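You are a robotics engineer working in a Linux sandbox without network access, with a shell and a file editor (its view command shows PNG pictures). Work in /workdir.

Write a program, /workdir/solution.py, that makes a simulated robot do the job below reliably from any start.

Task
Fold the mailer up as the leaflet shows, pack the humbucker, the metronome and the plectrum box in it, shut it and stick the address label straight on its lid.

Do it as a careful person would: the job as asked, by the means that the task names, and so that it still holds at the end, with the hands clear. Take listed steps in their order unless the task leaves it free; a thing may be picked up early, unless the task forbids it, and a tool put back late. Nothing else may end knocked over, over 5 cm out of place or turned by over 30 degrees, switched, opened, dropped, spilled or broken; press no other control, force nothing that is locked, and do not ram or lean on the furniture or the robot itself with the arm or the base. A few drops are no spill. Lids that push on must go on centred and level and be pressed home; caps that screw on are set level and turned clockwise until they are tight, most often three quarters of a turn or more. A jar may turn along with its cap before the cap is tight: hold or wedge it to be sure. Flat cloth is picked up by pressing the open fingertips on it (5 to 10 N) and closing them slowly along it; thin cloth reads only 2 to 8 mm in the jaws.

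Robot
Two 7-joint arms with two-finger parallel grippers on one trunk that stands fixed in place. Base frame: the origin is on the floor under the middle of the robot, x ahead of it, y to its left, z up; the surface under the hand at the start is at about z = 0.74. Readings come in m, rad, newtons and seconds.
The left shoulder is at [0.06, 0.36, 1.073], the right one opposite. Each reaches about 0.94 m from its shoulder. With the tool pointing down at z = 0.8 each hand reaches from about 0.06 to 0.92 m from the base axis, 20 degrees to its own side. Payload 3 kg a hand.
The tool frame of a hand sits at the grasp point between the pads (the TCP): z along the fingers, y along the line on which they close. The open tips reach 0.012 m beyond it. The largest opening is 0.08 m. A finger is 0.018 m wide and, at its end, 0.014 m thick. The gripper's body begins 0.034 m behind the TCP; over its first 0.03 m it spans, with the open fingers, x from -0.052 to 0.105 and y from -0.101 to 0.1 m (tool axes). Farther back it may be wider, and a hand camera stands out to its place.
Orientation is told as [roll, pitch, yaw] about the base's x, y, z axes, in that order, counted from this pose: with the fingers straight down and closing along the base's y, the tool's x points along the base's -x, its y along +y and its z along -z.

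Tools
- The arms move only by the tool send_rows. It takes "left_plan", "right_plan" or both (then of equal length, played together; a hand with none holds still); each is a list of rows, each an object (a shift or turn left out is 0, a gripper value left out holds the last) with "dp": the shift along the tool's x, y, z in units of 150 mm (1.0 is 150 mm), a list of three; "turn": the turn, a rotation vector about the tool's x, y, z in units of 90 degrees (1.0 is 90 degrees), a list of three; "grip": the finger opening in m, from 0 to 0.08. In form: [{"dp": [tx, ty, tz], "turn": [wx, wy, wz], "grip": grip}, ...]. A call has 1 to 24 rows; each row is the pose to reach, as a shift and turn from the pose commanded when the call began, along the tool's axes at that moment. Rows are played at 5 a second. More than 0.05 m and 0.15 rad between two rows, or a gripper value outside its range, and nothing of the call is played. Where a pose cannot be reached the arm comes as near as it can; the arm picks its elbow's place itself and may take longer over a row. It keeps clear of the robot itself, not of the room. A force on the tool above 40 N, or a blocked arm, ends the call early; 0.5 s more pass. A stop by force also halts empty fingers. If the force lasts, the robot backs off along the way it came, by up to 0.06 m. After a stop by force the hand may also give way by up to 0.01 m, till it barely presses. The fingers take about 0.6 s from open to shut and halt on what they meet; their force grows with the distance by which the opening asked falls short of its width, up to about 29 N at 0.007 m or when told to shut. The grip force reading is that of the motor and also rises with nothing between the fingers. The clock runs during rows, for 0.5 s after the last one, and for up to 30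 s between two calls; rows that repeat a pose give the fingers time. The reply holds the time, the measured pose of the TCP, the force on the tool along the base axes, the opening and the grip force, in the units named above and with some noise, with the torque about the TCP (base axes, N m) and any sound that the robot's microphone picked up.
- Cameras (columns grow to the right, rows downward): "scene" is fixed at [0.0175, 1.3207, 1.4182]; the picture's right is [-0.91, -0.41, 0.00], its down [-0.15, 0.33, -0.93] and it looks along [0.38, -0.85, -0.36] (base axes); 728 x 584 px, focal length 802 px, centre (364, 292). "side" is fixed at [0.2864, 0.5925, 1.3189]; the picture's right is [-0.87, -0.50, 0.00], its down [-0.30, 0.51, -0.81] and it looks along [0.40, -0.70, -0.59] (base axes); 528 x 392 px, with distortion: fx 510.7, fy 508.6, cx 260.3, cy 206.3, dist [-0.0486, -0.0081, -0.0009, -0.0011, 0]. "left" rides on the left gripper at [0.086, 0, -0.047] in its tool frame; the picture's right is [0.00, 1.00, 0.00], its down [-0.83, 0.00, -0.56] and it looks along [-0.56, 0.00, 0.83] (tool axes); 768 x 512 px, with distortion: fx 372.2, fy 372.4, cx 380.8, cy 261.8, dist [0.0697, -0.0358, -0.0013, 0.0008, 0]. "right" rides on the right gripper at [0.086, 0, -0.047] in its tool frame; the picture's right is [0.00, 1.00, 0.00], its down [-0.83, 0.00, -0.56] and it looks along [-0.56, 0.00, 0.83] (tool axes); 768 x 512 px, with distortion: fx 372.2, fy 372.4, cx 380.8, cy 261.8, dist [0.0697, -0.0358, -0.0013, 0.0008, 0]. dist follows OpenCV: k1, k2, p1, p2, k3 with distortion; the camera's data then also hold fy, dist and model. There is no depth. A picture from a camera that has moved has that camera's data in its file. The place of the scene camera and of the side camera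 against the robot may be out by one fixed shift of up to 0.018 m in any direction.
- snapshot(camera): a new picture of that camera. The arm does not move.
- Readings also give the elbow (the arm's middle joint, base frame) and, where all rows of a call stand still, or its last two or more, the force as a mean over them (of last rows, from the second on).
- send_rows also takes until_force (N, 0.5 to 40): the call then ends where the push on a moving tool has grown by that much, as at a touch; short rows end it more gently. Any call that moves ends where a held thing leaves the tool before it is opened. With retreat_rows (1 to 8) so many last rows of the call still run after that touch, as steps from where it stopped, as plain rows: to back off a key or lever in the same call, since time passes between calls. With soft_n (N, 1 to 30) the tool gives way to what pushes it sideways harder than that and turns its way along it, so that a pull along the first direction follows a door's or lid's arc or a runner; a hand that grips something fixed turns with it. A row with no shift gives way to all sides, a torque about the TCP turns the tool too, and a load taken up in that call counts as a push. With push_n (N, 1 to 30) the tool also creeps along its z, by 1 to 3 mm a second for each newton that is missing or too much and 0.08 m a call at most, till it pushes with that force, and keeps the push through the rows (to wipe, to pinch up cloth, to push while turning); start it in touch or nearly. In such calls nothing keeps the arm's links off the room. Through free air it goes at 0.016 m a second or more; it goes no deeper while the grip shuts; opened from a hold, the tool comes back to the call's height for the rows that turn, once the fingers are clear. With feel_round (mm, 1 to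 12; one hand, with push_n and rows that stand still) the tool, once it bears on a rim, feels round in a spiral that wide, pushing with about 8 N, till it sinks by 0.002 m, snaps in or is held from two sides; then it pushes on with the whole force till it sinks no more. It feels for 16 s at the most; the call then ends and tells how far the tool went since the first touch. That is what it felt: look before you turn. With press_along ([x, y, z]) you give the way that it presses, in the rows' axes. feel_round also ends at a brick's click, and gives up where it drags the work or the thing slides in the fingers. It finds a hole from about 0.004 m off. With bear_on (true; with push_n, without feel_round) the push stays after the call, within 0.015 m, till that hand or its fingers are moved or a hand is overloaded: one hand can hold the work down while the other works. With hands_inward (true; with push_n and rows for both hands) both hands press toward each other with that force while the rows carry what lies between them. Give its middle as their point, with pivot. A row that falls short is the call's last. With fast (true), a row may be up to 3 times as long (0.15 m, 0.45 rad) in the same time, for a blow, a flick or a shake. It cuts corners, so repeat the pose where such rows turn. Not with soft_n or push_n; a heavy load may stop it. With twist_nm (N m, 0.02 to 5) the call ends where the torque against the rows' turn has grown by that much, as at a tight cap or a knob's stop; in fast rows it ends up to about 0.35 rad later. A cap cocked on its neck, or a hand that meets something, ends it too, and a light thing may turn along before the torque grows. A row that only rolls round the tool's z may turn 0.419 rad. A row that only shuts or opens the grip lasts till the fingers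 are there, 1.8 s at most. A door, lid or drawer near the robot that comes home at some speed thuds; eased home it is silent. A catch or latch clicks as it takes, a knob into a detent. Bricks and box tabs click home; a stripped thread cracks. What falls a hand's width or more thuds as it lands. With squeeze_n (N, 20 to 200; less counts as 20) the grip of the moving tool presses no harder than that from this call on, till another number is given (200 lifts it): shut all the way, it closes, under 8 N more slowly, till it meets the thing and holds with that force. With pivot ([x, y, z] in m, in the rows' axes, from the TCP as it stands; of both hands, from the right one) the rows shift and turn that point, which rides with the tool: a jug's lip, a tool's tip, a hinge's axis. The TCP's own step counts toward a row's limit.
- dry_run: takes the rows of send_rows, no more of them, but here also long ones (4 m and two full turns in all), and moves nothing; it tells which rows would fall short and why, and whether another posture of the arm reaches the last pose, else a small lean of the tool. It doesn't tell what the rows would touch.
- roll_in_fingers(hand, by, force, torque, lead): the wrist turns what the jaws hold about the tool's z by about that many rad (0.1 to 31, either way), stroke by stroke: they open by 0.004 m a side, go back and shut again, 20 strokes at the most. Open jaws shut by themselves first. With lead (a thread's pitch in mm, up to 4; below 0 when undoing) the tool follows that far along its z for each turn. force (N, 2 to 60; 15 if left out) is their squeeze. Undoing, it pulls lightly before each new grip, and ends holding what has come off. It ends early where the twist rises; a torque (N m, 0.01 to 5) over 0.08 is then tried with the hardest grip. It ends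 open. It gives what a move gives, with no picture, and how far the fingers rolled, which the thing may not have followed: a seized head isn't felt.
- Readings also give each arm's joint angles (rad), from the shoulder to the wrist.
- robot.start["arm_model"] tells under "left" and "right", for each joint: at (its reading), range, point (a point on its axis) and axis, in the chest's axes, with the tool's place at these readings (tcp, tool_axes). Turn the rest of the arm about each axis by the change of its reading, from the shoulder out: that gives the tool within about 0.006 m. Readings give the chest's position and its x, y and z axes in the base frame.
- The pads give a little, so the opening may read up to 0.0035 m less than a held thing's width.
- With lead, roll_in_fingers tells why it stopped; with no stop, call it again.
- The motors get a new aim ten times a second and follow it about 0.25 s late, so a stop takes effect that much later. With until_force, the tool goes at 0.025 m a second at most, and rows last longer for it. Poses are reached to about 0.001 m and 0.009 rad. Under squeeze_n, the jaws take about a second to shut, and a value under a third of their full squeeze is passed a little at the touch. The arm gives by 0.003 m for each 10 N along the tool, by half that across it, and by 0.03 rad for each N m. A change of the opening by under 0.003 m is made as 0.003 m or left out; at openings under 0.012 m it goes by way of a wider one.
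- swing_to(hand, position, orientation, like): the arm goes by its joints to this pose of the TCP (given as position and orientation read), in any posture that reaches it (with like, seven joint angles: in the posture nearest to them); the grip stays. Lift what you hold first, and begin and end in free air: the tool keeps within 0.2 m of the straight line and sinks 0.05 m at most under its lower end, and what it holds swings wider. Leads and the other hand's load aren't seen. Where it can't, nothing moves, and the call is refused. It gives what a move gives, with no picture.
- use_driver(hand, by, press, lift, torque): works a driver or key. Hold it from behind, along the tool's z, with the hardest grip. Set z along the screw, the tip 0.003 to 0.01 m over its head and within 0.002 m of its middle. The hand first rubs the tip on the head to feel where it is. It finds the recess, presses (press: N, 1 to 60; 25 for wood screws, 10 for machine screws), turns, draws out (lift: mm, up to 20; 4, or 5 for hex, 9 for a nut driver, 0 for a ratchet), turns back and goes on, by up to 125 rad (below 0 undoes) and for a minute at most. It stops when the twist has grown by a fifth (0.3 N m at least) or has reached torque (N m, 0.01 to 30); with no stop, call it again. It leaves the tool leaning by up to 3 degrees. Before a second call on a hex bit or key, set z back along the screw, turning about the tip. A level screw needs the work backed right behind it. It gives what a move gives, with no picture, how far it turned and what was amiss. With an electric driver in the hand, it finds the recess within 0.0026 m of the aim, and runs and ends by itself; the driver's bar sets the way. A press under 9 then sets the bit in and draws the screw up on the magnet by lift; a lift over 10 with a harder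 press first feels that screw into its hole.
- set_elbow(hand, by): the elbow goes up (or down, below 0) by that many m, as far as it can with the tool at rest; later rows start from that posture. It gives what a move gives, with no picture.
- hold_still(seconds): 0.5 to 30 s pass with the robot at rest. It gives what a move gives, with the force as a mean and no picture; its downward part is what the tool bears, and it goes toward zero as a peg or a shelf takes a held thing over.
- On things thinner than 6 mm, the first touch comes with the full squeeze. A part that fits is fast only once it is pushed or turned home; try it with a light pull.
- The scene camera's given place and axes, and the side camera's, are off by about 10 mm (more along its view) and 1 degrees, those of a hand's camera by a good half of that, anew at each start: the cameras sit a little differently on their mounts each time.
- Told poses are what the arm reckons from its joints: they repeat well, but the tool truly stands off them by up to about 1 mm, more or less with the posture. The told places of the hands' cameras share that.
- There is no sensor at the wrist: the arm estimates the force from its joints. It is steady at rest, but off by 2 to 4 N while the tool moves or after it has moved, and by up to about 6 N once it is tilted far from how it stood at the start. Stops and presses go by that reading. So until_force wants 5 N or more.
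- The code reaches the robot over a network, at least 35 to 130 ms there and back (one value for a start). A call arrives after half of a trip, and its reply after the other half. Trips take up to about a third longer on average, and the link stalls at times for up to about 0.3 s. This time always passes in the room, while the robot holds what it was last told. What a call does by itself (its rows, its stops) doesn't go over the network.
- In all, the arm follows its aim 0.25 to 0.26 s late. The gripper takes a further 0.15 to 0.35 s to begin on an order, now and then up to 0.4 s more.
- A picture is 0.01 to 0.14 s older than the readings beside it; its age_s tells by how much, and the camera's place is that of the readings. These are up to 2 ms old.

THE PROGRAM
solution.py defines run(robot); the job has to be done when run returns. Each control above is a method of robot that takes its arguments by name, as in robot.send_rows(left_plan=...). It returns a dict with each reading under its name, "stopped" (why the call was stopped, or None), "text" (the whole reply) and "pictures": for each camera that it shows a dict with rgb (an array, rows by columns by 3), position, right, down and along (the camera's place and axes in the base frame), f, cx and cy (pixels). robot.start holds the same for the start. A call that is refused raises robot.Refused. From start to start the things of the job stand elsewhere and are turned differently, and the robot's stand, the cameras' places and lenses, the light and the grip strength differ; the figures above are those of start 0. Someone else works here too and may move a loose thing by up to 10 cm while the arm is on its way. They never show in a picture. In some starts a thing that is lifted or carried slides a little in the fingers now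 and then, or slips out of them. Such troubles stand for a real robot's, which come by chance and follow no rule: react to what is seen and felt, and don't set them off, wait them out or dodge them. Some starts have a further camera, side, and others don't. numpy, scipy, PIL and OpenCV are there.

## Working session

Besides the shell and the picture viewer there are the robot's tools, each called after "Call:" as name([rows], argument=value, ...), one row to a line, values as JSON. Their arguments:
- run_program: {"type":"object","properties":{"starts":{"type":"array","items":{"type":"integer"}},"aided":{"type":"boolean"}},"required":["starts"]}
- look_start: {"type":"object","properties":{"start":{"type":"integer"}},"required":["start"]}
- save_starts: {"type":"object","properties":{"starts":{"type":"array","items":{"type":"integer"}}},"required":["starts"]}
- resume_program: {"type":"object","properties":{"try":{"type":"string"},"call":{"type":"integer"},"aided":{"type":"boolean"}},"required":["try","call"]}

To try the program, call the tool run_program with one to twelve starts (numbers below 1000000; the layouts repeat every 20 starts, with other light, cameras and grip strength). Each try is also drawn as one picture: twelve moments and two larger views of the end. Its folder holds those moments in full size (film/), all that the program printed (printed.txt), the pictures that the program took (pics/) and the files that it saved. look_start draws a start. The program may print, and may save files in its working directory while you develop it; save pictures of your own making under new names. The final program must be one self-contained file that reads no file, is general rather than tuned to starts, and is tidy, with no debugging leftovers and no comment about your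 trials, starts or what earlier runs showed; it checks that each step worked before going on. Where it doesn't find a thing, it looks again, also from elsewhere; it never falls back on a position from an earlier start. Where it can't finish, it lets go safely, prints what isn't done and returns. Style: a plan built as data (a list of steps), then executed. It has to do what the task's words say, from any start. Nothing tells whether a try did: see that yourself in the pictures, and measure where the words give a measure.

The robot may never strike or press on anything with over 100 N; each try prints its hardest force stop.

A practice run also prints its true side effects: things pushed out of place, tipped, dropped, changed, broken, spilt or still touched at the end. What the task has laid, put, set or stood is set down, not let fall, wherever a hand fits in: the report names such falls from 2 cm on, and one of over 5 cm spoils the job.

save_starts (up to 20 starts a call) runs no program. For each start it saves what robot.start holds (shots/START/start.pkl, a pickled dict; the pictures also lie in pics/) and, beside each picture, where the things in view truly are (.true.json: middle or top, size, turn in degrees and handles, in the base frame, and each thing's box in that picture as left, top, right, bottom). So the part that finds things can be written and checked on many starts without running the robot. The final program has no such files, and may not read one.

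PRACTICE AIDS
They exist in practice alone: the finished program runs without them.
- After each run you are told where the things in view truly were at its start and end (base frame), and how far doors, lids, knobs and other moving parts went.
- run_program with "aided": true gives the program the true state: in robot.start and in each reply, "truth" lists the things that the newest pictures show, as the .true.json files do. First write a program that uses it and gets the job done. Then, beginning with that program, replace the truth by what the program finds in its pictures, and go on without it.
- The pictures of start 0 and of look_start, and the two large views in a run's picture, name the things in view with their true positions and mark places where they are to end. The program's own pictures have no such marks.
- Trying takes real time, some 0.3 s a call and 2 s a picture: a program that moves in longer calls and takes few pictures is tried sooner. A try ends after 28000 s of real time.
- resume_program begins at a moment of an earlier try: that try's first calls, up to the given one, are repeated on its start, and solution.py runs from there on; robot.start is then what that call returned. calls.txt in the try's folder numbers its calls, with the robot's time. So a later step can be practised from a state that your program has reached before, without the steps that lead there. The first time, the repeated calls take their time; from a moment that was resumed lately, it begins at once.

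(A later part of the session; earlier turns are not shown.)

```bash
cd /workdir; cat src/f_bench.py
```

```text
# ---------------------------------------------------------------- making room and laying out the blank

# Views of the bench: fingertips, bearing of the camera, lean and its bearing, in the robot's frame.
SURVEY = [((200, 430, 330), -90, 18, 90), ((230, 560, 300), -160, 0, 0), ((170, 450, 190), -50, 0, 0),
          ((170, 520, 260), 0, 0, 0), ((190, 560, 290), 70, 0, 0)]
SECOND_SURVEY = [((330, 560, 330), -90, 10, 90), ((130, 600, 300), -60, 0, 0),
                 ((300, 450, 290), 0, 20, 180), ((260, 640, 290), 40, 0, 0)]
OVERHANG = 75                   # the floor's middle lies this far in from the edge while the lid is levered up
SKIM = 1.8                      # height of fingertips that catch the flat blank's edge and stay off the table
MIDDLE = vec(0, 36, 0)          # the blank turns about this point
BLANK = fringe(folded({}), 1, count=90)

# For each stage: where the mailer best stands, and the oblongs round it that it and the hands sweep
# at the height of the items and at the height of the bulky things.
Site = namedtuple("Site", "x y low high")
END_LOW = [(-352, 105, -62, 10), (-292, 105, 10, 55), (-300, -100, 55, 110), (-312, -115, 110, 146), (-186, -125, 146, 183)]
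END_HIGH = [(-365, 212, -110, 60), (-230, 200, -165, -110), (-312, -100, 60, 148), (-240, -125, 148, 225)]
SITES = {
    "front": Site(None, 40, [(-212, 212, -105, 105), (-130, 205, 105, 270)], [(-298, 212, -105, 105), (-130, 233, 105, 280)]),
    "left": Site(510, 10, END_LOW + [(105, 212, -62, 62)], END_HIGH),
    "right": Site(510, 120, *([(-u1, -u0, v0, v1) for u0, u1, v0, v1 in areas] for areas in (END_LOW, END_HIGH))),
    "packing": Site(510, 60, [(-105, 105, -55, 55)], [(-260, 200, -110, 130)]),
}


def patches(areas):
    return [prism(oblong(*area), 0, 0) for area in areas]


def carpet(length, width):
    """Points all over an oblong."""
    return np.insert(np.mgrid[-0.5:0.5:7j, -0.5:0.5:7j].reshape(2, -1).T * (length, width), 2, 0, 1)


def item_at(name, place, margin=0):
    return placed(block(ITEMS[name].length + 2 * margin, ITEMS[name].width + 2 * margin, 0, 0), *place)


def survey(job):
    """Look round, set the cameras right by the blank, and find everything."""
    views = []
    for poses in (SURVEY, SECOND_SURVEY):
        for pose in poses:
            views += job.views_from({robot_frame(side).hand: robot_frame(side).at(*pose, grip=80) for side in (-1, 1)})
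        place = find_mailer(views[:2] + views[-4:-2], (520, -30, 0), (240, 250, 180), {})
        job.place, share = calibrate(views, [job.cameras[hand] for hand in HANDS], place)
        job.items = {name: find_item(views[::2], name, (560, 200), (320, 260)) for name in ITEMS}
        job.label = find_feeder(views[1::2], (520, -360, -90), (260, 200, 90))
        if share > 0.5 and job.label is not None and all(place is not None for place in job.items.values()):
            break
    else:
        raise Trouble("not everything of the job is in sight")
    job.edge = find_edge(views)
    map_bench(job, views)


def map_bench(job, views):
    """Note what is in the way, and choose the sites."""
    clear, seen = (sum(view.read(colour, Room.SPOTS) for view in views) for colour in ("table", "seen"))
    loose = Room.under(mailer_at(job.place, {}) + [item_at(name, place, 16) for name, place in job.items.items()])
    free = morph(loose, cv2.MORPH_DILATE, 5)
    free |= (clear > 0.55 * seen + 0.1) | (Room.SPOTS[..., 0] < job.edge + 12)
    taken = ~free | Room.under([placed(FEEDER, *job.label)])
    job.room = Room(morph(taken, cv2.MORPH_CLOSE, 15))
    job.bulky = Room(morph(morph(taken, cv2.MORPH_CLOSE, 3), cv2.MORPH_OPEN, 9))
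    for name, site in SITES.items():
        best = vec(site.x or job.edge + OVERHANG, site.y, -90)
        places = grid(best, (55 if site.x else 0, 70, 0), (5, 5, 1))
        places = places[places[:, 0] > job.edge + 68]
        low, high = (fringe(patches(areas), 1, count=140) for areas in (site.low, site.high))
        cost = 2 * job.room.crowding(low, places, 5) + 6 * job.bulky.crowding(high, places, 10)
        job.sites[name] = places[np.argmin(cost + np.linalg.norm(places - best, axis=1))]


def find_feeder(views, centre, reach):
    """The place of the label that the feeder holds out."""
    return find_label(views, centre, reach, FEEDER_TOP, [("dark", vec((-30, 50, 75), (0, 70, 75), (30, 50, 75)))])


def routes(job, goal):
    """Ways of the blank to goal, the least crowded first: it is shifted, turned and shifted again."""
    start, end = (vec(*placed(MIDDLE, *place)[:2], place[2]) for place in (job.place, goal))
    angle = wrap(end[2] - start[2])
    ways = []
    for angle in [angle] + [angle - math.copysign(360, angle)] * int(abs(angle) > 130):
        for via in [start, end, *grid((max(job.edge + 180, 480), 0, 0), (60, 100, 0), (20, 20, 1))]:
            stops = vec(start, (*via[:2], start[2]), (*via[:2], start[2] + angle), (*end[:2], start[2] + angle))
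            lengths = np.linalg.norm(np.diff(stops, axis=0) * (1, 1, 3), axis=1)
            way = np.vstack([np.linspace(a, b, math.ceil(length / 14) + 1)[1:] for a, b, length in zip(stops, stops[1:], lengths)])
            way = vec(*[(*placed(-MIDDLE, *place)[:2], place[2]) for place in way])
            cramped = max(430 - via[0], job.edge + 130 - via[0], 0) * abs(angle) / 4
            ways.append((np.sum(job.room.crowding(BLANK, way, 25) ** 2) + lengths.sum() + cramped, way))
    return [way for _, way in sorted(ways, key=lambda way: way[0])]


def cage(place, corner, headings, z, gap):
    """Poses with the fingertips, all but shut, in two opposite corners between an ear and a side wall.

    The signs in corner tell which of them the right hand takes.
    """
    poses = {}
    for side, hand in zip((-1, 1), HANDS):
        c, s = np.abs(unit(side * headings[hand] - 90 - place[2]))
        tip = side * vec(*corner) * (142.2 + 16.5 * c + 9 * s + gap, 52.8 + 9 * c + 16.5 * s + gap)
        x, y, _ = Frame(*place).point(*tip, 0)
        poses[hand] = robot_frame(side).at((-side * y, x, z), headings[hand] - 90, grip=5)
    return poses


def cage_reach(job, way, corner, heading, margin):
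    """For each hand, how many places of the way it can follow with that heading."""
    poses = [cage(place, corner, dict.fromkeys(HANDS, heading), 0, 6) for place in way]
    left, right = (vec(*[pose[hand].p[:2] for pose in poses]) for hand in HANDS)
    counts = {}
    for side, hand, tips in zip((-1, 1), HANDS, (left, right)):
        x, y = (tips * (1, side) - SHOULDER[:2]).T
        fits = (left - right)[:, 1] > 50
        inset = tips[:, 0] - job.edge       # a tip that has left the table must not run into its edge
        fits &= (np.minimum.accumulate(inset) > -6) | (inset < -19) | (np.diff(inset, prepend=inset[0]) <= 0)
        fits &= (np.hypot(x, y) > 295) & (x > 170) & (np.degrees(np.arctan2(y, x)) - heading < 106)
        fits &= job.bulky.crowding(HAND, np.insert(tips, 2, 180 + side * heading, 1), margin) == 0
        counts[hand] = np.append(fits, False).argmin()
    return counts


def next_leg(job, goal):
    """The hold that takes the blank farthest on its way, and that part of the way."""
    ways, legs = routes(job, goal)[:10], []
    for margin, way in itertools.product((4, -2, -8), ways):
        way = [job.place, *way]
        for corner in ((1, -1), (1, 1), (-1, 1), (-1, -1)):
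            reach = {heading: cage_reach(job, way, corner, heading, margin) for heading in (0, 90, -90, 45, -45)}
            count = min(max(counts[hand] for counts in reach.values()) for hand in HANDS)
            headings = {hand: next(heading for heading in reach if reach[heading][hand] >= count) for hand in HANDS}
            legs.append((corner, headings, way[:count]))
        if any(len(leg[2]) >= min(4, len(way)) for leg in legs):
            break
    return max(legs, key=lambda leg: len(leg[2]))


def lay_out_blank(job):
    """Move the flat blank between two fingertips until it lies square at the table's edge."""
    arms = job.arms

    def move(*stages, **options):
        poses = [cage(place, corner, headings, z, gap) for place, z, gap in stages]
        arms.both({hand: [pose[hand] for pose in poses] for hand in HANDS}, **options)

    job.look()
    goal = job.sites["front"]
    for _ in range(10):
        if blank_is_laid_out(job):
            return
        corner, headings, way = next_leg(job, goal)
        if len(way) < 2:
            raise Trouble("there is no room for the hands at the blank")
        move((way[0], 90, 6), (way[0], 10, 6), (way[0], 3.5, 6), step=45)
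        move((way[0], SKIM, 6), step=0.8)
        move(*[(place, SKIM, 0.8) for place in way], step=14, until_force=16)
        job.place = reached = min(way, key=lambda place: sum(
            np.linalg.norm(pose.p - arms.aim[hand].p) for hand, pose in cage(place, corner, headings, SKIM, 0.8).items()))
        move((reached, SKIM, 5), (reached, 120, 5))
        job.look()
        if np.allclose(reached[:2], goal[:2]):
            lag = reached - job.place
            goal = job.sites["front"] + np.clip((*lag[:2], wrap(lag[2])), -4, 4)


def blank_is_laid_out(job):
    x, y, yaw = job.place - job.sites["front"]
    return abs(x) < 3.5 and abs(y) < 8 and abs(wrap(yaw)) < 2.2


def over(place, z, shift=0, grip=None):
    """The left hand over an item, to close across it, with the fingertips at z."""
    return Frame(*place).at((0, 0, z), 180, x=-shift, grip=grip)


def in_reach(places):
    """Which of these places the left hand can stand over."""
    return (np.linalg.norm(places[:, :2] * (1, -1) - SHOULDER[:2], axis=1) > 320) & (np.abs(places[:, 2] + 30) < 110)


def hand_room(job):
    """What the left hand's body has to keep clear of while it handles the items."""
    return job.bulky.with_([placed(solid, *job.sites["packing"]) for solid in patches([(-135, 135, 35, 100), (-100, 100, -55, 55)])])


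def present_room(job):
    return hand_room(job) if job.locked else job.bulky


def grasps(place):
    """The item's place, named with each turn that the wrist can take it in."""
    x, y, yaw = place
    return vec(*[(x, y, angle) for angle in (yaw % 180 - 180, yaw % 180) if -150 < angle < 82] or [(x, y, yaw % 180)])


def grasp(room, place):
    places = grasps(place)
    return places[np.argmin(room.crowding(HAND, places + (0, 0, 180), 15) + np.abs(places[:, 2] + 30) / 50)]


def sight(job, name):
    """Find an item from straight above. Where it is no longer there, look round for it."""
    room, left = present_room(job), robot_frame(-1)
    for _ in range(3):
        place = grasp(room, job.items[name])
        x, y, _ = place
        stances = [over(place, 170, grip=80), left.at((max(y, 150), min(x, 700), 300), -40, grip=80),
                   left.at((220, 520, 330), -90, grip=80), left.at((300, 520, 300), 20, grip=80)]
        for stance, reach in zip(stances, (130, 130, 320, 320)):
            found = find_item(job.views_from({"left": stance}), name, (x, y), (reach, reach))
            if found is not None:
                break
        else:
            break
        job.items[name] = grasp(room, found)
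        if stance is stances[0] and np.hypot(*(found - place)[:2]) < 40:
            return
    if found is None:
        raise Trouble(f"the {name} is not in sight")


def pick(job, name, shift):
    """Take an item by its long sides, shift from its middle towards the camera, and lift it a little.

    Where there is no room for the hand straight above, it stands aside and the fingers sweep the item under it.
    """
    arms, width, asides = job.arms, ITEMS[name].width, np.arange(-16, 17, 2)
    for _ in range(4):
        arms.go("left", raised(arms.aim["left"], max(TABLE_Z + 180 - arms.aim["left"].p[2], 0)), step=45)
        sight(job, name)
        stands = job.items[name] + np.outer(asides, (*unit(job.items[name][2] + 90), 0))
        best = np.argmin(job.bulky.crowding(HAND, stands + (0, 0, 180), 6) + np.abs(asides) / 4)
        place = stands[best]
        arms.go("left", over(place, 80, shift, width + 22 + 2 * abs(asides[best])), over(place, 36, shift), step=45)
        if not arms.go("left", over(place, 9, shift), step=3, until_force=8):
            arms.grip("left", 0)
            arms.go("left", over(place, 36, shift))
            job.items[name] = place
            if holds(job, name):
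                return
            arms.go("left", over(place, 10, shift))
        arms.grip("left", max(arms.opening("left"), width) + 14)
    raise Trouble(f"the {name} could not be picked up")


def low_way(job, start, goal, shift):
    """Poses that carry an item low from one place to another, by way of the spot that keeps the hand clearest."""
    lid = Room(Room.under([solid for solid in mailer_at(job.place, job.angles) if solid[:, 2].max() > TABLE_Z + 70]))

    def cost(via):
        places = np.vstack([np.linspace(start, via, 10), np.linspace(via, goal, 10)]) + (0, 0, 180)
        length = np.linalg.norm(np.diff(places, axis=0), axis=1).sum()
        return length + np.sum(job.bulky.crowding(HAND, places, 10) / 2 + lid.crowding(HAND, places, 18) ** 2
                               + job.bulky.crowding(carpet(70, 90), places, 15) ** 2)

    vias = grid((start + goal) / 2, (100, 100, 75), (20, 20, 25))
    via = min([(start + goal) / 2, *vias[in_reach(vias)]], key=cost)
    return [over(place, 36, shift) for place in (start, via, goal)]


def carry(job, name, way):
    for pose in way:
        job.arms.go("left", pose)
        if not holds(job, name):
            raise Trouble(f"the {name} slipped out of the fingers")


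def put_down(job, name, lifted):
    """Lower the held item from where it hangs a little over the table, and let go."""
    arms = job.arms
    arms.go("left", lifted, raised(lifted, -10))
    arms.go("left", raised(lifted, -27.5), step=3, until_force=8)
    arms.grip("left", ITEMS[name].width + 16)
    arms.go("left", raised(lifted, 24))


def holds(job, name):
    return abs(job.arms.opening("left") - ITEMS[name].width + 1) < 5


def hindrance(job, name, places):
    """How far an item at each of these places would be in the way, or hard to get at later."""
    item, sites = ITEMS[name], job.sites
    needed = [placed(solid, *sites[site]) for site in SITES for solid in patches(SITES[site].low)]
    needed += [solid for stop in routes(job, sites["front"])[0][::2] for solid in mailer_at(stop, {})]
    needed.append(np.vstack([placed(block(424, 110, 0, 0), *sites[site]) for site in ("front", "left")]))
    return (Room(Room.under(needed)).crowding(carpet(item.length, item.width), places, 12)
            + hand_room(job).crowding(HAND, places + (0, 0, 180), 8))


def parking(job, name):
    """The best place for an item to wait."""
    item, place = ITEMS[name], job.items[name]
    places = grid((570, 290, -30), (260, 130, 95), (10, 10, 22.5))
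    places = places[(places[:, 0] > job.edge + 60) & in_reach(places)]
    others = [item_at(other, job.items[other]) for other in ITEMS if other != name] + mailer_at(job.place, {})
    room = job.room.with_(others)
    cost = hindrance(job, name, places) + room.crowding(carpet(item.length, item.width), places, 10)
    cost += room.crowding(carpet(20, item.width + 50), places, 3)
    fingers = [placed(block(20, ITEMS[other].width + 50, 0, 0), *job.items[other]) for other in ITEMS if other != name]
    cost += Room(Room.under(fingers)).crowding(carpet(item.length, item.width), places, 6)
    return places[np.argmin(40 * cost + np.linalg.norm((places - place)[:, :2], axis=1) + np.maximum(places[:, 0] - 740, 0) * 2)]


def in_the_way(job, name):
    return hindrance(job, name, grasps(job.items[name])).min()


def room_is_made(job):
    return all(in_the_way(job, name) < 16 for name in ITEMS)


def make_room(job):
    """Move the items that lie where the blank or the hands will go."""
    for name in sorted(ITEMS, key=lambda name: -job.items[name][0]):
        if in_the_way(job, name) > 6:
            pick(job, name, 0)
            goal = parking(job, name)
            carry(job, name, low_way(job, job.items[name], goal, 0)[1:])
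            job.items[name] = goal
            put_down(job, name, over(goal, 36))
            sight(job, name)
```

```bash
cd /workdir; cat src/g_fold.py
```

```text
# ---------------------------------------------------------------- front and back walls
# Card springs back to about 0.6 of its fold, so each crease is folded well past square and held there.

def bear(arms, hand, above, force, height, drag=(0, 0, 0)):
    """Keep pressing the mailer down; above gives the hand's pose at a height over its touch."""
    low = above(-5)._replace(p=above(-5).p + drag)
    arms.go(hand, above(height), above(4))
    arms.go(hand, above(0), low, step=3)
    arms.go(hand, low, low, low, push_n=force, bear_on=True, press_along=(-low.R[2]).tolist())


def unbear(arms, hand, above, height):
    arms.go(hand, above(20))
    arms.wait(0.5)
    arms.sync(hand)
    arms.go(hand, above(height))


def in_box(box, u, v, z, grip=None):
    return box.at((u, v, z), -90, grip=grip)


def on_floor(box):
    return lambda z: box.at((-52, -4, CARD + z), -90, 22, 90, x=-9, grip=78)


def beside_lid(box, point):
    return box.at(point, -80, 55, 10, y=-40, grip=80)


def under_lid(box, angle, u=64):
    """One finger under the lid while lid and back wall stand at that angle."""
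    return beside_lid(box, (u, *((51.5, HINGE) + 170 * unit(angle) + 13 * unit(angle - 90))))


def keep_at_edge(job):
    """Lay the blank out anew if it has strayed."""
    x, y, yaw = job.place - job.sites["front"]
    if abs(x) > 14 or abs(y) > 40 or abs(wrap(yaw)) > 8:
        lay_out_blank(job)


def raise_back_wall(job):
    """Tip the blank over the table's edge, get a finger under the lid, and lift it."""
    keep_at_edge(job)
    arms, box = job.arms, job.box()
    arm_length = 96 - (box.point(-50, 0, 0)[0] - job.edge)

    def lever(z):
        return box.at((-50, -96, CARD + z), -90, x=-9, grip=30)

    arms.both({"left": [lever(60), lever(4)], "right": [beside_lid(box, (140, 140, 170)), beside_lid(box, (108, 218, 130))]})
    arms.go("left", lever(-arm_length * math.tan(math.radians(15)) - 1.5), step=2)
    arms.go("right", beside_lid(box, (108, 218, 34)), beside_lid(box, (62, 218, 34)), under_lid(box, 17))
    arms.go("left", lever(0), lever(3), lever(50))
    bear(arms, "left", on_floor(box), 28, 55, (-2, 0, 0))
    arms.go("right", *[under_lid(box, a) for a in (28, 37, 46, 54, 63, 72, 50, 35, 22)],
            under_lid(box, 22, 104), beside_lid(box, (150, 180, 170)))
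    unbear(arms, "left", on_floor(box), 120)
    job.angles["back wall"] = 25


def behind_front_wall(box, angle, gap=0):
    """The fingertip that pushes the front wall to that angle: first under its edge, then on its face."""
    along_wall, normal = unit(angle), unit(angle - 90)
    out, z = HINGE * normal + (53 * along_wall + 14 * unit(242) if angle < 62 else 39 * along_wall)
    return at_front(box, (30, -51.5 - out - gap, HINGE + z))


def at_front(box, point):
    return box.at(point, 90, 28, -90, x=9, y=-47, grip=80)


def fold_front_wall(job):
    keep_at_edge(job)
    arms, box = job.arms, job.box()
    way_in = [at_front(box, point) for point in ((160, -90, 130), (85, -100, 90), (35, -118, 40))]
    way_in[0].p[0] = max(way_in[0].p[0], 380)
    bear(arms, "left", on_floor(box), 28, 120)
    arms.swing("right", way_in[0], "lean back")
    arms.go("right", *way_in[1:], behind_front_wall(box, -4, 14),
            *[behind_front_wall(box, a) for a in np.linspace(-4, 143, 16)])
    arms.wait(10)
    arms.go("right", *[behind_front_wall(box, a) for a in (124, 105, 87, 68)], behind_front_wall(box, 68, 25), *way_in[::-1])
    arms.swing("right", station(box))
    unbear(arms, "left", on_floor(box), 120)
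    job.angles.update({"front wall": 80, "floor": job.angles["back wall"]})     # the lid's weight rocks it back


def fold_back_wall(job):
    arms, box = job.arms, job.box()
    start = np.clip(job.angles["back wall"] - 14, 17, 76)

    def on_side_wall(z):
        return box.at((-183, 0, CARD + z), 180, 10, 180, x=9, grip=68)

    arms.swing("left", on_side_wall(130), "lean out")
    bear(arms, "left", on_side_wall, 30, 70)
    arms.go("right", beside_lid(box, (130, 180, 170)), under_lid(box, start, 104),
            *[under_lid(box, a) for a in np.linspace(start, 152, 16)])
    arms.wait(25)
    arms.go("right", *[under_lid(box, a) for a in np.linspace(143, 78, 8)], under_lid(box, 78, 104),
            beside_lid(box, (170, 130, 220)))
    unbear(arms, "left", on_side_wall, 140)
    job.angles.update({"back wall": 82, "lid": 9})
    job.angles.pop("floor", 0)


def within_reach(job):
    return job.place[0] > 345


def push_away(job):
    """Push the mailer by its front wall, if it is too near the trunk for a hand to pinch that wall."""
    if not within_reach(job):
        here, there = (Frame(x, job.place[1], -90) for x in (job.place[0], 400))
        job.arms.travel("left", in_box(here, 0, -90, 190, 80))
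        job.arms.go("left", in_box(here, 0, -90, 20))
        job.arms.go("left", in_box(there, 0, -68, 20), step=12)
        job.arms.go("left", in_box(there, 0, -90, 20), in_box(there, 0, -90, 190))
        job.place = vec(there.x, there.y, there.yaw)
        job.look()


# ---------------------------------------------------------------- ears and side walls

def on_front_wall(end, wall=90, grip=None, back=0, down=0, ahead=0):
    """The other hand pinching the front wall, which stands at that angle."""
    pose = end.at((-63, -51.5 - ahead, 32.4 - down), 180, 22, 180, grip=grip, back=back)
    return swivel(pose, end.point(0, -51.5, HINGE), end.axes[:, 0], 90 - wall)


def above_front_wall(end, grip):
    """The way down to the front wall, in front of the lid's reach."""
    way = [on_front_wall(end, 90, grip, back, ahead=ahead) for back, ahead in ((90, 32), (38, 10), (12, 8))]
    return [raised(way[0], 60), *way]


def take_front_wall(arms, end):
    """Pinch the front wall, which stands it upright."""
    way = above_front_wall(end, 46)
    arms.swing(end.other, way[0], "lean out")
    arms.go(end.other, *way[1:], on_front_wall(end, 90, 34, 1, ahead=3), on_front_wall(end, 90, 20))
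    arms.pinch(end.other, "the front wall")


def leave_front_wall(arms, end):
    arms.go(end.other, on_front_wall(end))
    arms.grip(end.other, 32)
    arms.go(end.other, *above_front_wall(end, 32)[::-1])
    arms.swing(end.other, station(end.seen_from(-end.side)))


def slide(job, side, site):
    """Slide the pinched mailer to a site; the free hand goes along above it."""
    start, job.place = job.box(side), job.sites[site]
    end = job.box(side)
    job.arms.both({end.other: [on_front_wall(start, down=-1), on_front_wall(end, down=-1), on_front_wall(end)],
                   end.hand: [job.arms.aim[end.hand], station(end)]}, step=15)
    return end


def fold_front_ear(arms, end):
    def behind(angle, gap=0, z=27):
        normal = unit(angle - 90)
        point = (95, -51.5) + 31 * unit(angle) + normal * (HINGE + gap + np.abs(normal) @ (7, 9))
        return end.at((*point, z), -90, y=47, grip=80)

    arms.go(end.hand, behind(0, 8, 90), behind(0, 8), *map(behind, np.linspace(0, 148, 10)))
    arms.wait(3)
    arms.go(end.hand, behind(124), behind(99), behind(75), behind(75, 6, 90))


# By the ear's angle: the camera's bearing, the lean along u and against v, the opening, and the
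# fingertip's place along the ear, up the wall and off the ear.
BACK_EAR = [(0, 0, 36, 0, 80, 40, 26, 14), (30, -15, 38, 14, 80, 38, 26, 12), (55, -50, 34, 27, 60, 37, 28, 10),
            (75, -78, 26, 29, 20, 36, 29, 8), (100, -90, 21, 28, 10, 36, 29, 8), (150, -90, 19, 29, 10, 36, 29, 10)]


def fold_back_ear(arms, end, wall):
    up, inward, outward = vec(0, *unit(wall)), vec(0, *unit(wall + 90)), vec(1, 0, 0)

    def behind(angle, shift=(0, 0, 0), back=0):
        camera, lean_u, lean_v, grip, out, height, off = blend(BACK_EAR, angle)
        c, s = unit(angle)
        point = (95, 51.5, HINGE) + (outward * c + inward * s) * out + up * height + (outward * s - inward * c) * off
        return end.at(point + shift, camera, math.hypot(lean_u, lean_v), bearing((lean_u, -lean_v)),
                      y=grip / 2 + 7, grip=grip, back=back)

    arms.swing(end.hand, behind(0, (35, 0, 90)))
    arms.go(end.hand, behind(0, (35, 10, 0)), behind(0, (0, 10, 0)),
            *map(behind, (15, 30, 45, 63, 82, 100, 115, 130, 145)))
    arms.wait(6)
    arms.go(end.hand, behind(100), behind(85), behind(85, (15, 0, 0)), behind(85, (15, 0, 0), 70))
    arms.swing(end.hand, beside_end(end))


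def beside_end(end):
    return end.at((200, -20, 130), -90, 10, grip=0)


def draw_back_wall(arms, end):
    """Folding the ear pushes the back wall out: draw it in again by dragging the ear's top edge."""
    def on_ear(wall, radius):
        return end.at((97, *((51.5, HINGE) + radius * unit(wall + 38))), -90, 15, -90, x=-9, grip=0)

    arms.go(end.hand, on_ear(74, 100), on_ear(74, 60))
    arms.go(end.hand, on_ear(74, 54), *[on_ear(wall, 53.5) for wall in (76, 80, 84, 88, 90)], step=3)
    arms.go(end.hand, on_ear(90, 62), on_ear(88, 100), beside_end(end))


# The way of the fingertip that rolls a side wall over: u, z, the hand's lean and its opening.
ROLL = [(209, 16, 26, 0), (198, 27, 32, 0), (182, 41, 39, 0), (165, 56, 45, 0), (147, 69, 48, 10),
        (130, 77, 50, 45), (116, 76, 50, 60), (100, 74, 50, 55), (84, 74, 47, 48), (71, 74, 45, 42),
        (62, 60, 25, 42), (63, 45, 10, 38), (70, 30, 0, 30), (80, 22, 0, 20)]
TUCK_IN = [(72, 22), (68, 15), (76, 16), (80, 18), (84, 20), (88, 22), (91, 23)]
# Presses of the palm on the double wall: the palm's height, the opening and the lean.
PRESSES = [(51, 12), (49, 12), (47, 12), (56, 12), (56, 0), (53, 0, 3), (52, 12), (48, 12), (46, 12), (44, 12)]


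def rolling(end, u, z, lean, grip):
    return end.at((u, np.interp(lean, (5, 25), (-20, -28)), z), -90, lean, y=grip / 2, grip=grip)


def astride(end, palm, grip, lean=0, out=0):
    """A finger on each side of the double wall, with the palm at that height."""
    pose = end.at((99.7 - max(grip, 9.7) / 2 + out, -20, palm - 46), -90, grip=grip)
    return swivel(pose, end.point(95, 0, 35), end.axes[:, 1], -end.side * lean)


def roll_side_wall(arms, end, first):
    """Tip the mailer to get a finger under the side wall, and roll that up, over and down."""
    heel, angle = (212, 6) if first else (100, 9)
    tipped = swivel(on_front_wall(end, 85), end.point(-heel, 0, 0), end.axes[:, 1], -end.side * angle)
    path = [rolling(end, *row) for row in ROLL]
    outside = rolling(end, ROLL[0][0] + 25, *ROLL[0][1:])
    arms.both({end.other: [tipped], end.hand: [raised(outside, 80)]})
    arms.go(end.hand, outside)
    arms.both({end.other: [tipped, on_front_wall(end), on_front_wall(end, down=5)], end.hand: path[:2]}, step=8)
    for pose in path[2:]:
        arms.go(end.hand, pose, step=12)


def square_up(arms, end):
    """Stand the back wall upright, keep it so by clamping its ear, and stand the front wall upright."""
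    far = end.seen_from(-end.side)
    arms.go(end.hand, astride(end, 63, 16), astride(end, 56, 16), step=3)
    leave_front_wall(arms, end)
    arms.go(end.other, beside_lid(far, (150, 150, 190)), under_lid(far, 62, 110), under_lid(far, 62, 40), under_lid(far, 76, 40))
    arms.go(end.other, under_lid(far, 100, 40), step=10)
    arms.go(end.hand, *[astride(end, 56, 0)] * 2, step=3)
    arms.go(end.hand, *[astride(end, 52, 0, 2)] * 2, step=3)
    arms.go(end.other, under_lid(far, 76, 40), under_lid(far, 76, 110), station(far))
    take_front_wall(arms, end)
    arms.go(end.other, on_front_wall(end, 92), on_front_wall(end, 92, down=2))


def lock_end(job, end):
    """Roll the side wall over the ears and press it down until its tab clicks."""
    arms, first, clicks = job.arms, not job.locked, job.arms.clicks
    try:
        roll_side_wall(arms, end, first)
        if first and arms.clicks == clicks:
            square_up(arms, end)
        elif arms.clicks == clicks:
            arms.go(end.hand, *[rolling(end, u, z, 0, 105 - u) for u, z in TUCK_IN], step=3)
            arms.go(end.hand, astride(end, 69, 11), astride(end, 55, 11), step=3)
        for press in PRESSES:
            if arms.clicks == clicks:
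                arms.go(end.hand, *[astride(end, *press)] * 3, step=3)
    finally:
        job.angles.update(zip(side_wall(end.hand), (52, 38, 70)))
        if arms.clicks > clicks:
            job.locked.update(side_wall(end.hand))
            job.angles.update(dict.fromkeys(["front wall", "back wall", *ears(end.hand), *job.locked], 90))
    arms.go(end.hand, astride(end, 60, 12), astride(end, 60, 30, out=8), astride(end, 115, 30, out=8),
            astride(end, 160, 30, out=60))
    arms.swing(end.hand, station(end))


def fold_end(job, side):
    """Fold in both ears of one end and lock its side wall over them."""
    arms = job.arms
    take_front_wall(arms, job.box(side))
    end = slide(job, side, job.box(side).hand)
    arms.go(end.other, on_front_wall(end, down=5))
    if end.hand + " back ear" not in job.angles:
        fold_front_ear(arms, end)
        fold_back_ear(arms, end, min(job.angles["back wall"], 87))
        job.angles.update(dict.fromkeys(ears(end.hand), 84))
        if not job.locked:
            draw_back_wall(arms, end)
    lock_end(job, end)
    if all(hand + " inner wall" in job.locked for hand in HANDS):
        end = slide(job, side, "packing")
    leave_front_wall(arms, end)


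def keep_in_place(job):
    """Slide the open box back to where it is packed, if it has strayed."""
    x, y, yaw = job.place - job.sites["packing"]
    if math.hypot(x, y) > 30 or abs(wrap(yaw)) > 8:
        take_front_wall(job.arms, job.box())
        leave_front_wall(job.arms, slide(job, 1, "packing"))
        job.look()


def ears(hand):
    return [f"{hand} {part} ear" for part in ("front", "back")]


def side_wall(hand):
    return [f"{hand} {part}" for part in ("outer wall", "wall top", "inner wall")]
```

```bash
cd /workdir; cat src/h_pack.py src/i_label.py src/j_plan.py src/x_dev.py
```

```text
# ---------------------------------------------------------------- packing

def spread(arms, box):
    """Push the items on both sides outward, to make room for the fingers between them."""
    arms.go("left", in_box(box, 0, -30, 130, 0), in_box(box, 0, -30, 90), in_box(box, 0, -3, 40), in_box(box, 0, -3, 13))
    arms.go("left", *[in_box(box, 0, -3, 13, grip) for grip in (12, 22, 30, 35, 39, 39, 33)])
    arms.go("left", in_box(box, 0, -3, 40), in_box(box, 0, -30, 90))


def gather(arms, box):
    """Draw the items on both sides inward with the fingertips on their tops, out of the way of the lid's wings."""
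    arms.go("left", in_box(box, 0, -5, 32, 80), in_box(box, 0, -5, 25))
    arms.go("left", *[in_box(box, 0, -5, 18.5)] * 3, step=2)
    arms.go("left", *[in_box(box, 0, -5, 18.5, grip) for grip in (*range(76, 47, -4), 48, 48)])
    arms.go("left", in_box(box, 0, -5, 32))


def pack(job, name, u):
    """Carry an item low to the mailer, lift it over the side wall and set it down at u."""
    keep_in_place(job)
    arms, box = job.arms, job.box()
    arms.travel("left", in_box(box, -200, -30, 200))
    if not u:
        spread(arms, box)
    arms.go("left", in_box(box, -260, -30, 200), step=45)
    pick(job, name, 8.5)
    way = low_way(job, job.items[name], vec(*box.point(-240, -21.5, 0)[:2], box.yaw + 90), 8.5)
    way += [in_box(box, -170, -30, 36), in_box(box, -150, -30, 79), in_box(box, u, -30, 79), in_box(box, u, -5, 72)]
    carry(job, name, way[1:])
    arms.go("left", in_box(box, u, -5, 12.2), step=5, until_force=8)
    if box.local(arms.aim["left"].p)[2] > TIP + 22:
        arms.go("left", *way[::-1])
        put_down(job, name, way[0])
        raise Trouble(f"the {name} does not go in")
    arms.grip("left", arms.opening("left") + 6)
    arms.go("left", in_box(box, u, -5, 32))
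    if not u:
        gather(arms, box)
    arms.go("left", in_box(box, u, -30, 79))
    job.items[name] = vec(*box.point(u, 3.5, 0)[:2], box.yaw + 90)
    if lies_at(job.views_from({"left": in_box(box, 0, -50, 170, 80)}), name, job.items[name]):
        job.packed.add(name)


# ---------------------------------------------------------------- wings, tuck flap and lid

# The way of the front finger's pad round a wing's crease: u, its distance ahead of the lid, its height, the opening.
WING_WAY = [(150, -34, 105, 24), (118, -30, 100, 24), (118, -14, 100, 24), (117, -2, 100, 28), (113, 9, 100, 36),
            (106, 18, 100, 46), (98, 24, 102, 52), (89, 28, 104, 52), (80, 30, 106, 46), (72, 29, 108, 36),
            (65, 26, 110, 29), (60, 21, 110, 23), (57, 16, 110, 17.5), (56, 12.5, 110, 14)]


def fold_wing(job, side):
    """One hand holds the box by its front wall; the other leads the wing round and squeezes it against the lid."""
    arms, end = job.arms, job.box(side)
    hold = Frame(*end.point(60, 0, 0)[:2], end.yaw, side)
    way = [end.at((u, 51.5 - ahead, z), 180, 82, y=-grip / 2, grip=grip) for u, ahead, z, grip in WING_WAY]
    outside = end.at((200, 30, 190), 180, 82, grip=24)
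    arms.go(end.hand, station(end), step=45)
    take_front_wall(arms, hold)
    arms.go(end.other, on_front_wall(hold, down=5))
    arms.swing(end.hand, outside, "lean out")
    arms.go(end.hand, *way[:2])
    arms.go(end.hand, *way[2:], step=5)
    arms.wait(6)
    arms.go(end.hand, *way[:5:-1], step=5)
    arms.go(end.hand, end.at((150, 27, 110), 180, 82, y=-26), outside)
    arms.swing(end.hand, station(end))
    leave_front_wall(arms, hold)
    job.angles.update({end.hand + " lid wing": 94, "lid": 2})


def on_lid(lid, length, out=0):
    """The point (v, z) that far along the lid and off its middle plane, the lid shut by that angle."""
    return (51.5, TOP - 1.3) + length * unit(90 + lid) + out * unit(lid)


def on_tuck(lid, tuck, length, out=0):
    return on_lid(lid, 99.7) + length * unit(90 + lid + tuck) + out * unit(lid + tuck)


def fork(box, point, lean, grip, finger=0, u=0):
    """Closing across the lid. Finger 1 aims the pad of the rear finger, -1 that of the front one."""
    return box.at((u, *point), 0, lean, -90, y=-finger * grip / 2, grip=grip)


def ridge(box, lid, tuck, on_flap, on_top, gap):
    """One fingertip on the tuck flap and the other on the lid."""
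    front, rear = on_tuck(lid, tuck, on_flap, HINGE), on_lid(lid, on_top, HINGE + gap)
    return fork(box, front, bearing(rear - front), np.linalg.norm(rear - front), -1)


@contextmanager
def held_down(job):
    """Meanwhile the left hand presses the box down by its left wall."""
    arms, box = job.arms, job.box()

    def on_wall(z):
        return box.at((-95.5 - 0.7 * max(z - 4, 0), 0, TOP + z), 0, 76, 180, x=-9, grip=68)

    arms.go("left", box.at((-260, 0, 230), 0), step=45)
    arms.swing("left", box.at((-230, 0, 200), 0, 76, 180, grip=68), "lean out")
    bear(arms, "left", on_wall, 22, 50)
    yield arms, box
    unbear(arms, "left", on_wall, 60)
    arms.go("left", box.at((-230, 0, 200), 0, 76, 180))
    arms.swing("left", station(job.box(-1)))


def crease_tuck_flap(job):
    """Pinch the flap and turn it forward, as far as the hand can lean."""
    def pinching(lid, tuck, down):
        return fork(box, on_tuck(lid, tuck, 2) - (0, down), lid + tuck, 0)

    lid, tuck = job.angles["lid"], job.angles.get("tuck flap", 0)
    with held_down(job) as (arms, box):
        arms.go("right", fork(box, (0, 260), 0, 50, u=190),
                *[fork(box, on_tuck(lid, tuck, up), lid + tuck, 50) for up in (86, 4)], step=45)
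        arms.pinch("right", "the tuck flap")
        arms.go("right", *[pinching(min(a / 2, 9), a, 2.5) for a in np.linspace(tuck, 51, 8)])
        arms.wait(2)
        arms.go("right", pinching(6, 38, 1), pinching(2.5, 26, 1))
        arms.go("right", *[fork(box, on_tuck(2, 28, 4), 30, 30)] * 3, fork(box, on_tuck(2, 28, 62), 30, 30),
                fork(box, (0, 250), 0, 30))
    job.angles.update({"lid": 3, "tuck flap": 26})


def fold_tuck_flap(job):
    """Press the creased flap's edge down with the shut fingertips."""
    def on_edge(lid, tuck, up):
        return fork(box, on_tuck(lid, tuck, 46) + (0, HINGE + up + 14 * max(0, math.tan(math.radians(tuck - 90)))), 0, 0)

    lid, tuck = job.angles["lid"], job.angles["tuck flap"]
    with held_down(job) as (arms, box):
        arms.go("right", fork(box, (0, 250), 0, 0, u=190), on_edge(lid, tuck, 45), on_edge(lid, tuck, 10))
        arms.go("right", on_edge(lid, tuck, -4), step=4)
        arms.go("right", *[on_edge(*angles, -4) for angles in np.linspace((lid, tuck), (1, 50), 7)[1:]])
        arms.go("right", *[on_edge(1, a, np.interp(a, (50, 90), (-4, -1))) for a in np.linspace(50, 100, 7)[1:]])
        arms.go("right", on_edge(1, 80, 0), on_edge(1, 60, 0), on_edge(1, 50, 10), fork(box, (20, 240), 0, 0))
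    job.angles.update({"lid": 2, "tuck flap": 50})


# Tucking in: the angles of lid and flap, the fingertips' places on flap and lid, and the rear one's gap.
TUCKING = [(52, 56, 29, 86, 0), (52, 80, 29, 76, 3), (53, 100, 29, 68, 4), (55, 118, 29, 64, 4),
           (60, 118, 29, 64, 4), (66, 117, 29, 64, 4), (70, 115, 28, 66, 3), (73, 110, 25, 68, 0),
           (77, 100, 20, 70, 0), (80, 85, 15, 72, 0)]


def shut_lid(job):
    """Push the lid half shut, squeeze the flap under it, lead that in behind the front wall and press the lid home."""
    with held_down(job) as (arms, box):
        arms.go("right", fork(box, (66, 230), 0, 80, 1, u=150), fork(box, (66, 220), 0, 80, 1), fork(box, (66, 146), 0, 80, 1))
        if arms.go("right", *[fork(box, on_lid(a, 88, HINGE), -a / 2, 80, 1) for a in np.linspace(0, 52, 7)], until_force=11):
            raise Trouble("a wing of the lid is caught on the side wall")
        arms.go("right", *[fork(box, on_lid(52, 88, HINGE), -26, 42, 1)] * 3)
        for row in TUCKING:
            arms.go("right", ridge(box, *row), step=6)
        for lid, length, lean in ((82, 73, 6), (88, 76, 0), (91, 80, 0)):
            arms.go("right", fork(box, on_lid(lid, length, HINGE), lean, 60, 1), step=5)
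        arms.wait(5)
        arms.go("right", fork(box, (-28, 70), 0, 60, 1), fork(box, (-28, 130), 0, 60, 1), fork(box, (0, 210), 0, 60), step=10)
    job.angles.update({"back wall": 90, "lid": 90, "tuck flap": 90, "left lid wing": 90, "right lid wing": 90})

# ---------------------------------------------------------------- the label

GRIPPED = -31                   # where along the label's free edge the fingers take it
STICK_AT = (17, 0)              # where the leaflet shows the label on the lid


def on_label(label, bend, angle, grip=0, gap=0, back=0, pitch=None):
    """The lower pad under the label's free part, which rises at that angle from its bend (v, z).

    The hand also leans in sideways, which keeps the wrist away from the shoulder.
    """
    edge = (GRIPPED, *(bend + 20 * unit(180 - angle) - (gap, 0)))
    pose = label.at(edge, 0, 90 - (pitch or angle), -90, y=grip / 2, back=back - 12, grip=grip)
    return swivel(pose, label.point(*edge), pose.R[:, 1], 30)


def beside_feeder(feeder, height, grip):
    pose = on_label(feeder, (0, height), 90, grip)
    return pose._replace(p=vec(max(pose.p[0], 500), pose.p[1] + 60, pose.p[2]))


def sight_label(job):
    job.arms.swing("right", beside_feeder(Frame(*job.label), 170, 80), "lean in")
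    for height, reach in ((170, 130), (270, 200)):
        job.arms.go("right", beside_feeder(Frame(*job.label), height, 80))
        job.arms.wait(0.5)
        place = find_feeder([job.view("right")], job.label, (reach, reach, 45))
        if place is not None:
            job.label = place
            return Frame(*place)
    raise Trouble("the label is not in sight")


def peel_label(job):
    """Bend the label's free part up with one pad, pinch it, and roll the label off the feeder."""
    arms, feeder = job.arms, sight_label(job)

    def bent(angle, grip=80, gap=0, back=0):    # any steeper than 72, and the open upper finger would meet the feeder
        return on_label(feeder, (-10, FEEDER_TOP - 0.5), angle, grip, gap, back, max(angle, 72))

    arms.go("right", beside_feeder(feeder, 130, 80), bent(-20, 80, 5, 35), bent(-20, 80, 5))
    arms.go("right", *map(bent, np.linspace(0, 72, 10)), step=4)
    arms.go("right", *[bent(np.interp(grip, (0, 50), (90, 72)), grip) for grip in (*range(75, 10, -5), 0, 0, 0, 0)])
    rolled = [swivel(bent(90, 0), feeder.point(-13, 0, FEEDER_TOP), feeder.axes[:, 1], angle) for angle in range(2, 22, 2)]
    arms.go("right", *rolled, raised(rolled[-1], 8), step=2.5)
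    arms.go("right", on_label(feeder, (15, FEEDER_TOP + 50), 90), step=5)
    arms.go("right", beside_feeder(feeder, 170, 0))


def label_in_hand(job, spot):
    """Where the label lies that the right hand holds with its far part flat on the lid."""
    job.arms.wait(0.5)
    solid = prism(oblong(-40, 40, -10, 30), TOP, TOP + 0.5)
    place, share = fit([job.view("right")], lambda place: [placed(solid, *place)], (spot.x, spot.y, spot.yaw),
                       (10, 10, 15), "white", "not white", (45, 24, 12, 6, 4))
    if share < 0.3:
        raise Trouble("the label is not in the fingers")
    return place


def lay_label(job):
    """Lay the label's far part flat on the lid, press it on with the upper finger, and draw the lower one away."""
    arms, box = job.arms, job.box()
    target = spot = Frame(*box.point(*STICK_AT, 0)[:2], box.yaw)

    def laying(slope, pitch, grip=0):
        return on_label(spot, (30, TOP + 1) + 40 * unit(180 - slope), pitch, grip)

    arms.travel("left", job.box(-1).at((380, 0, 280), 0, grip=80))
    arms.go("right", raised(laying(45, 90), 90))
    for last in (False, False, True):
        way = [raised(laying(45, 45), 25), *[laying(slope, 90 - slope) for slope in range(45, -1, -5)]]
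        arms.go("right", *way, step=6)
        x, y, yaw = label_in_hand(job, spot) - (spot.x, spot.y, spot.yaw)
        spot_wanted = Frame(*(target.origin - spin(-yaw) @ (x, y, 0))[:2], target.yaw - yaw)
        if last or abs(spot_wanted.yaw - spot.yaw) < 2.5 and np.linalg.norm(spot_wanted.origin - spot.origin) < 6:
            break
        arms.go("right", *way[::-1], step=6)
        spot = spot_wanted
    arms.go("right", *[laying(0, 90, grip) for grip in (4, 8, 12, 16, 20, 20)])
    arms.go("right", *[laying(0, pitch, 20) for pitch in (92, 94, 96, 98, 100, 102, 104, 106, 106, 106)])
    pressed = arms.aim["right"]
    arms.go("right", *[Pose(pressed.p + pressed.R[:, 1] * (grip - 20) / 2, pressed.R, grip) for grip in range(24, 60, 4)])
    arms.go("right", raised(arms.aim["right"], 20), step=4)
    arms.go("right", raised(arms.aim["right"], 110))


def find_label_on_lid(job):
    views = job.views_from({"right": in_box(job.box(), 17, 20, 210, 80)})
    return find_label(views, job.place, (60, 30, 45), TOP)


def press_label(job):
    """Dab the whole label down with the shut fingertips, and see that it lies straight."""
    arms, place = job.arms, find_label_on_lid(job)
    if place is None:
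        raise Trouble("the label is not on the lid")
    label = Frame(*place)
    arms.go("right", in_box(label, 0, 20, TOP + 60, 0))
    for v in (20, 0, -20):
        for u in (0, -26, 26):
            arms.go("right", in_box(label, u, v, TOP + 12), in_box(label, u, v, TOP + 2))
            arms.go("right", in_box(label, u, v, TOP - 5), step=2, until_force=9)
            arms.go("right", in_box(label, u, v, TOP + 12))
    place = find_label_on_lid(job)
    job.labelled = place is not None and abs(wrap(place[2] - job.place[2], 180)) < 5
    arms.go("right", station(job.box()))


def stick_label(job):
    peel_label(job)
    lay_label(job)


# ---------------------------------------------------------------- the plan

# What the step is for, how it is done, the creases that it changes, and how to tell that it worked.
Step = namedtuple("Step", "aim action arguments creases done")


def stands(crease, angle):
    return lambda job: job.angles.get(crease, 0) >= angle


PLAN = [
    Step("find the things", survey, (), None, lambda job: bool(job.sites)),
    Step("make room", make_room, (), None, room_is_made),
    Step("lay out the blank", lay_out_blank, (), None, blank_is_laid_out),
    Step("raise the back wall", raise_back_wall, (), ["back wall"], stands("back wall", 22)),
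    Step("fold the front wall", fold_front_wall, (), ["floor", "front wall"], stands("front wall", 68)),
    Step("fold the back wall", fold_back_wall, (), ["back wall"], stands("back wall", 70)),
    Step("bring the mailer within reach", push_away, (), None, within_reach),
    Step("fold and lock the left end", fold_end, (-1,), side_wall("left"), lambda job: "left inner wall" in job.locked),
    Step("fold and lock the right end", fold_end, (1,), side_wall("right"), lambda job: "right inner wall" in job.locked),
    Step("pack the metronome", pack, ("metronome", -41), ["lid"], lambda job: "metronome" in job.packed),
    Step("pack the plectrum box", pack, ("plectrum box", 41), ["lid"], lambda job: "plectrum box" in job.packed),
    Step("pack the humbucker", pack, ("humbucker", 0), ["lid"], lambda job: "humbucker" in job.packed),
    Step("fold the lid's left wing", fold_wing, (-1,), ["lid", "left lid wing"], stands("left lid wing", 70)),
    Step("fold the lid's right wing", fold_wing, (1,), ["lid", "right lid wing"], stands("right lid wing", 70)),
    Step("crease the tuck flap", crease_tuck_flap, (), ["lid", "tuck flap"], stands("tuck flap", 16)),
    Step("fold the tuck flap", fold_tuck_flap, (), ["lid", "tuck flap"], stands("tuck flap", 38)),
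    Step("shut the lid", shut_lid, (), ["lid", "tuck flap"], stands("lid", 84)),
    Step("lay the label on the lid", stick_label, (), None, lambda job: find_label_on_lid(job) is not None),
    Step("press the label on straight", press_label, (), None, lambda job: job.labelled),
]


def carry_out(job, step):
    """Try a step up to three times. Tells whether it worked."""
    for _ in range(3):
        try:
            step.action(job, *step.arguments)
        except Trouble as trouble:
            print(f"Trouble while trying to {step.aim}: {trouble}")
            job.back_off()
        if step.creases is not None:
            job.look(*step.creases)
        if step.done(job):
            return True
    return False


def run(robot):
    job, steps = Job(robot), list(PLAN)
    try:
        while steps and carry_out(job, steps[0]):
            del steps[0]
    except Trouble as trouble:
        print("Giving up:", trouble)
    print("Not done: " + ", ".join(step.aim for step in steps) if steps else "The mailer is packed, shut and labelled.")

# ================= development hooks
import pickle, time, os, traceback
np.set_printoptions(precision=1, suppress=True, linewidth=200)
CANDIDATES = [("063_start1", 10), ("063_start5", 5)]   # (folder, step)
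RESUME = None
LAST = 99
TRUTH = {}; CALLS = [0]; LOG = []
_call = Arms.call
def call(self, control, **a):
    CALLS[0] += 1
    reply = _call(self, control, **a)
    for t in reply.get("truth") or []: TRUTH[t["name"]] = t
    note = reply["stopped"] or ""
    if "click" in reply["text"] or "thud" in reply["text"]: note += " " + re.search(r"heard.*", reply["text"]).group(0)
    if "out of reach" in reply["text"]: note += " " + " / ".join(l for l in reply["text"].split("\n") if "reach" in l)[:400]
    who = "/".join(f.name for f in traceback.extract_stack()[:-1] if f.name not in ("_run_module_as_main", "_run_code", "both", "go", "run", "carry_out", "<module>", "<lambda>"))[-60:]
    if note and "as much as" not in note: print(f"   [{CALLS[0]}] {who}: {note}")
    r = self.reading
    with open("trace.txt", "a") as f:
        f.write(f"{CALLS[0]} {control} {who} t={r['time']} " + " ".join(f"{h[0].upper()} p{vec(*r[h+'_position'])*1000} F{vec(*r[h+'_ft_force'])} w{r[h+'_gripper_width']*1000:.1f} q{np.round(r[h+'_joint angles'],2).tolist()}" for h in HANDS) + f" {note}\n")
    return reply
Arms.call = call
def tp(name):
    t = TRUTH.get(name); return None if t is None else vec(t["centre"][0]*1000, t["centre"][1]*1000, t.get("yaw", 0))
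short = lambda k: "".join(w[0] for w in k.split())
def report(job):
    if job.place is None: return
    m = tp("mailer"); s = f"   mailer {job.place}" + (f" err {job.place - m}" if m is not None else "")
    s += " " + " ".join(f"{short(k)}{v:.0f}/{TRUTH.get('mailer ' + k, {}).get('now', float('nan')):.0f}" for k, v in job.angles.items())
    print(s + " | " + " ".join(f"{short(k[7:])}/{t['now']:.0f}" for k, t in TRUTH.items() if k[:7] == "mailer " and k[7:] not in job.angles and t.get("now", 0) > 3))
def report_items(job):
    print("   " + " ".join(f"{k[:4]} {p} true {tp(k)}" for k, p in [*job.items.items(), ("address label", job.label)]))
_label_in_hand = label_in_hand
def label_in_hand(job, spot):
    try: out = _label_in_hand(job, spot); print("   label in hand", out, "meant", vec(spot.x, spot.y, spot.yaw)); return out
    finally: print("   true label", {k: v for k, v in TRUTH.get("address label", {}).items() if k in ("centre", "yaw", "tilt", "foot_top_z")})
_find_label_on_lid = find_label_on_lid
def find_label_on_lid(job):
    out = _find_label_on_lid(job); print("   label on lid", out, {k: v for k, v in TRUTH.get("address label", {}).items() if k in ("centre", "yaw", "tilt", "foot_top_z")}); return out
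_fit_mailer = fit_mailer
def fit_mailer(*a):
    out = _fit_mailer(*a); print(f"   share {out[2]:.2f}") if out[2] < .86 else 0; return out
_carry_out = carry_out
def carry_out(job, step):
    i = next(i for i, s in enumerate(PLAN) if s is step)
    if RESUME and i < RESUME[1] or i > LAST: return i <= LAST
    if RESUME and i == RESUME[1]:
        state, CALLS[0] = pickle.load(open(f"/workdir/runs/{RESUME[0]}/state{i}.pkl", "rb"))
        for k, v in state.items():
            if k == "cameras": v = {h: Camera.__new__(Camera) for h in v}; [v[h].__dict__.update(state[k][h]) for h in v]
            if k in ("room", "bulky") and v is not None: v = Room(v)
            setattr(job, k, v)
        CALLS[0] += 1
        if RESUME == ("063_start1", 10): job.packed.discard("humbucker"); job.items["humbucker"] = vec(589.8, 349.7, 15.7)
    state = {k: v for k, v in job.__dict__.items() if k != "arms"}
    state.update(cameras={h: c.__dict__ for h, c in job.cameras.items()}, room=job.room and job.room.blocked, bulky=job.bulky and job.bulky.blocked)
    pickle.dump((state, CALLS[0]), open(f"state{i}.pkl", "wb"))
    print(f"== {i} {step.aim} (call {CALLS[0]}, t {job.arms.reading['time']:.0f})")
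    try:
        return _carry_out(job, step)
    finally:
        report(job)
        if step.action in (survey, make_room, pack, stick_label, press_label): report_items(job)
        if step.action is survey: print("   edge", job.edge, job.sites, [c.error for c in job.cameras.values()])
_run = run
def run(robot):
    global RESUME
    if robot.start["time"] > 1:
        def off(c):
            n = pickle.load(open(f"/workdir/runs/{c[0]}/state{c[1]}.pkl", "rb"))[1]
            line = next(l for l in open(f"/workdir/runs/{c[0]}/trace.txt") if l.startswith(f"{n} "))
            return abs(float(re.search(r"t=([\d.]+)", line).group(1)) - robot.start["time"])
        RESUME = min(CANDIDATES, key=off); print("resuming", RESUME, off(RESUME))
        model = pickle.load(open("/workdir/shots/1/start.pkl", "rb"))["arm_model"]
        fresh = robot.hold_still(seconds=0.5); robot.start.update(fresh, arm_model=model)
    try: _run(robot)
    except Exception: print(traceback.format_exc())
    print(" " * 3000)
```

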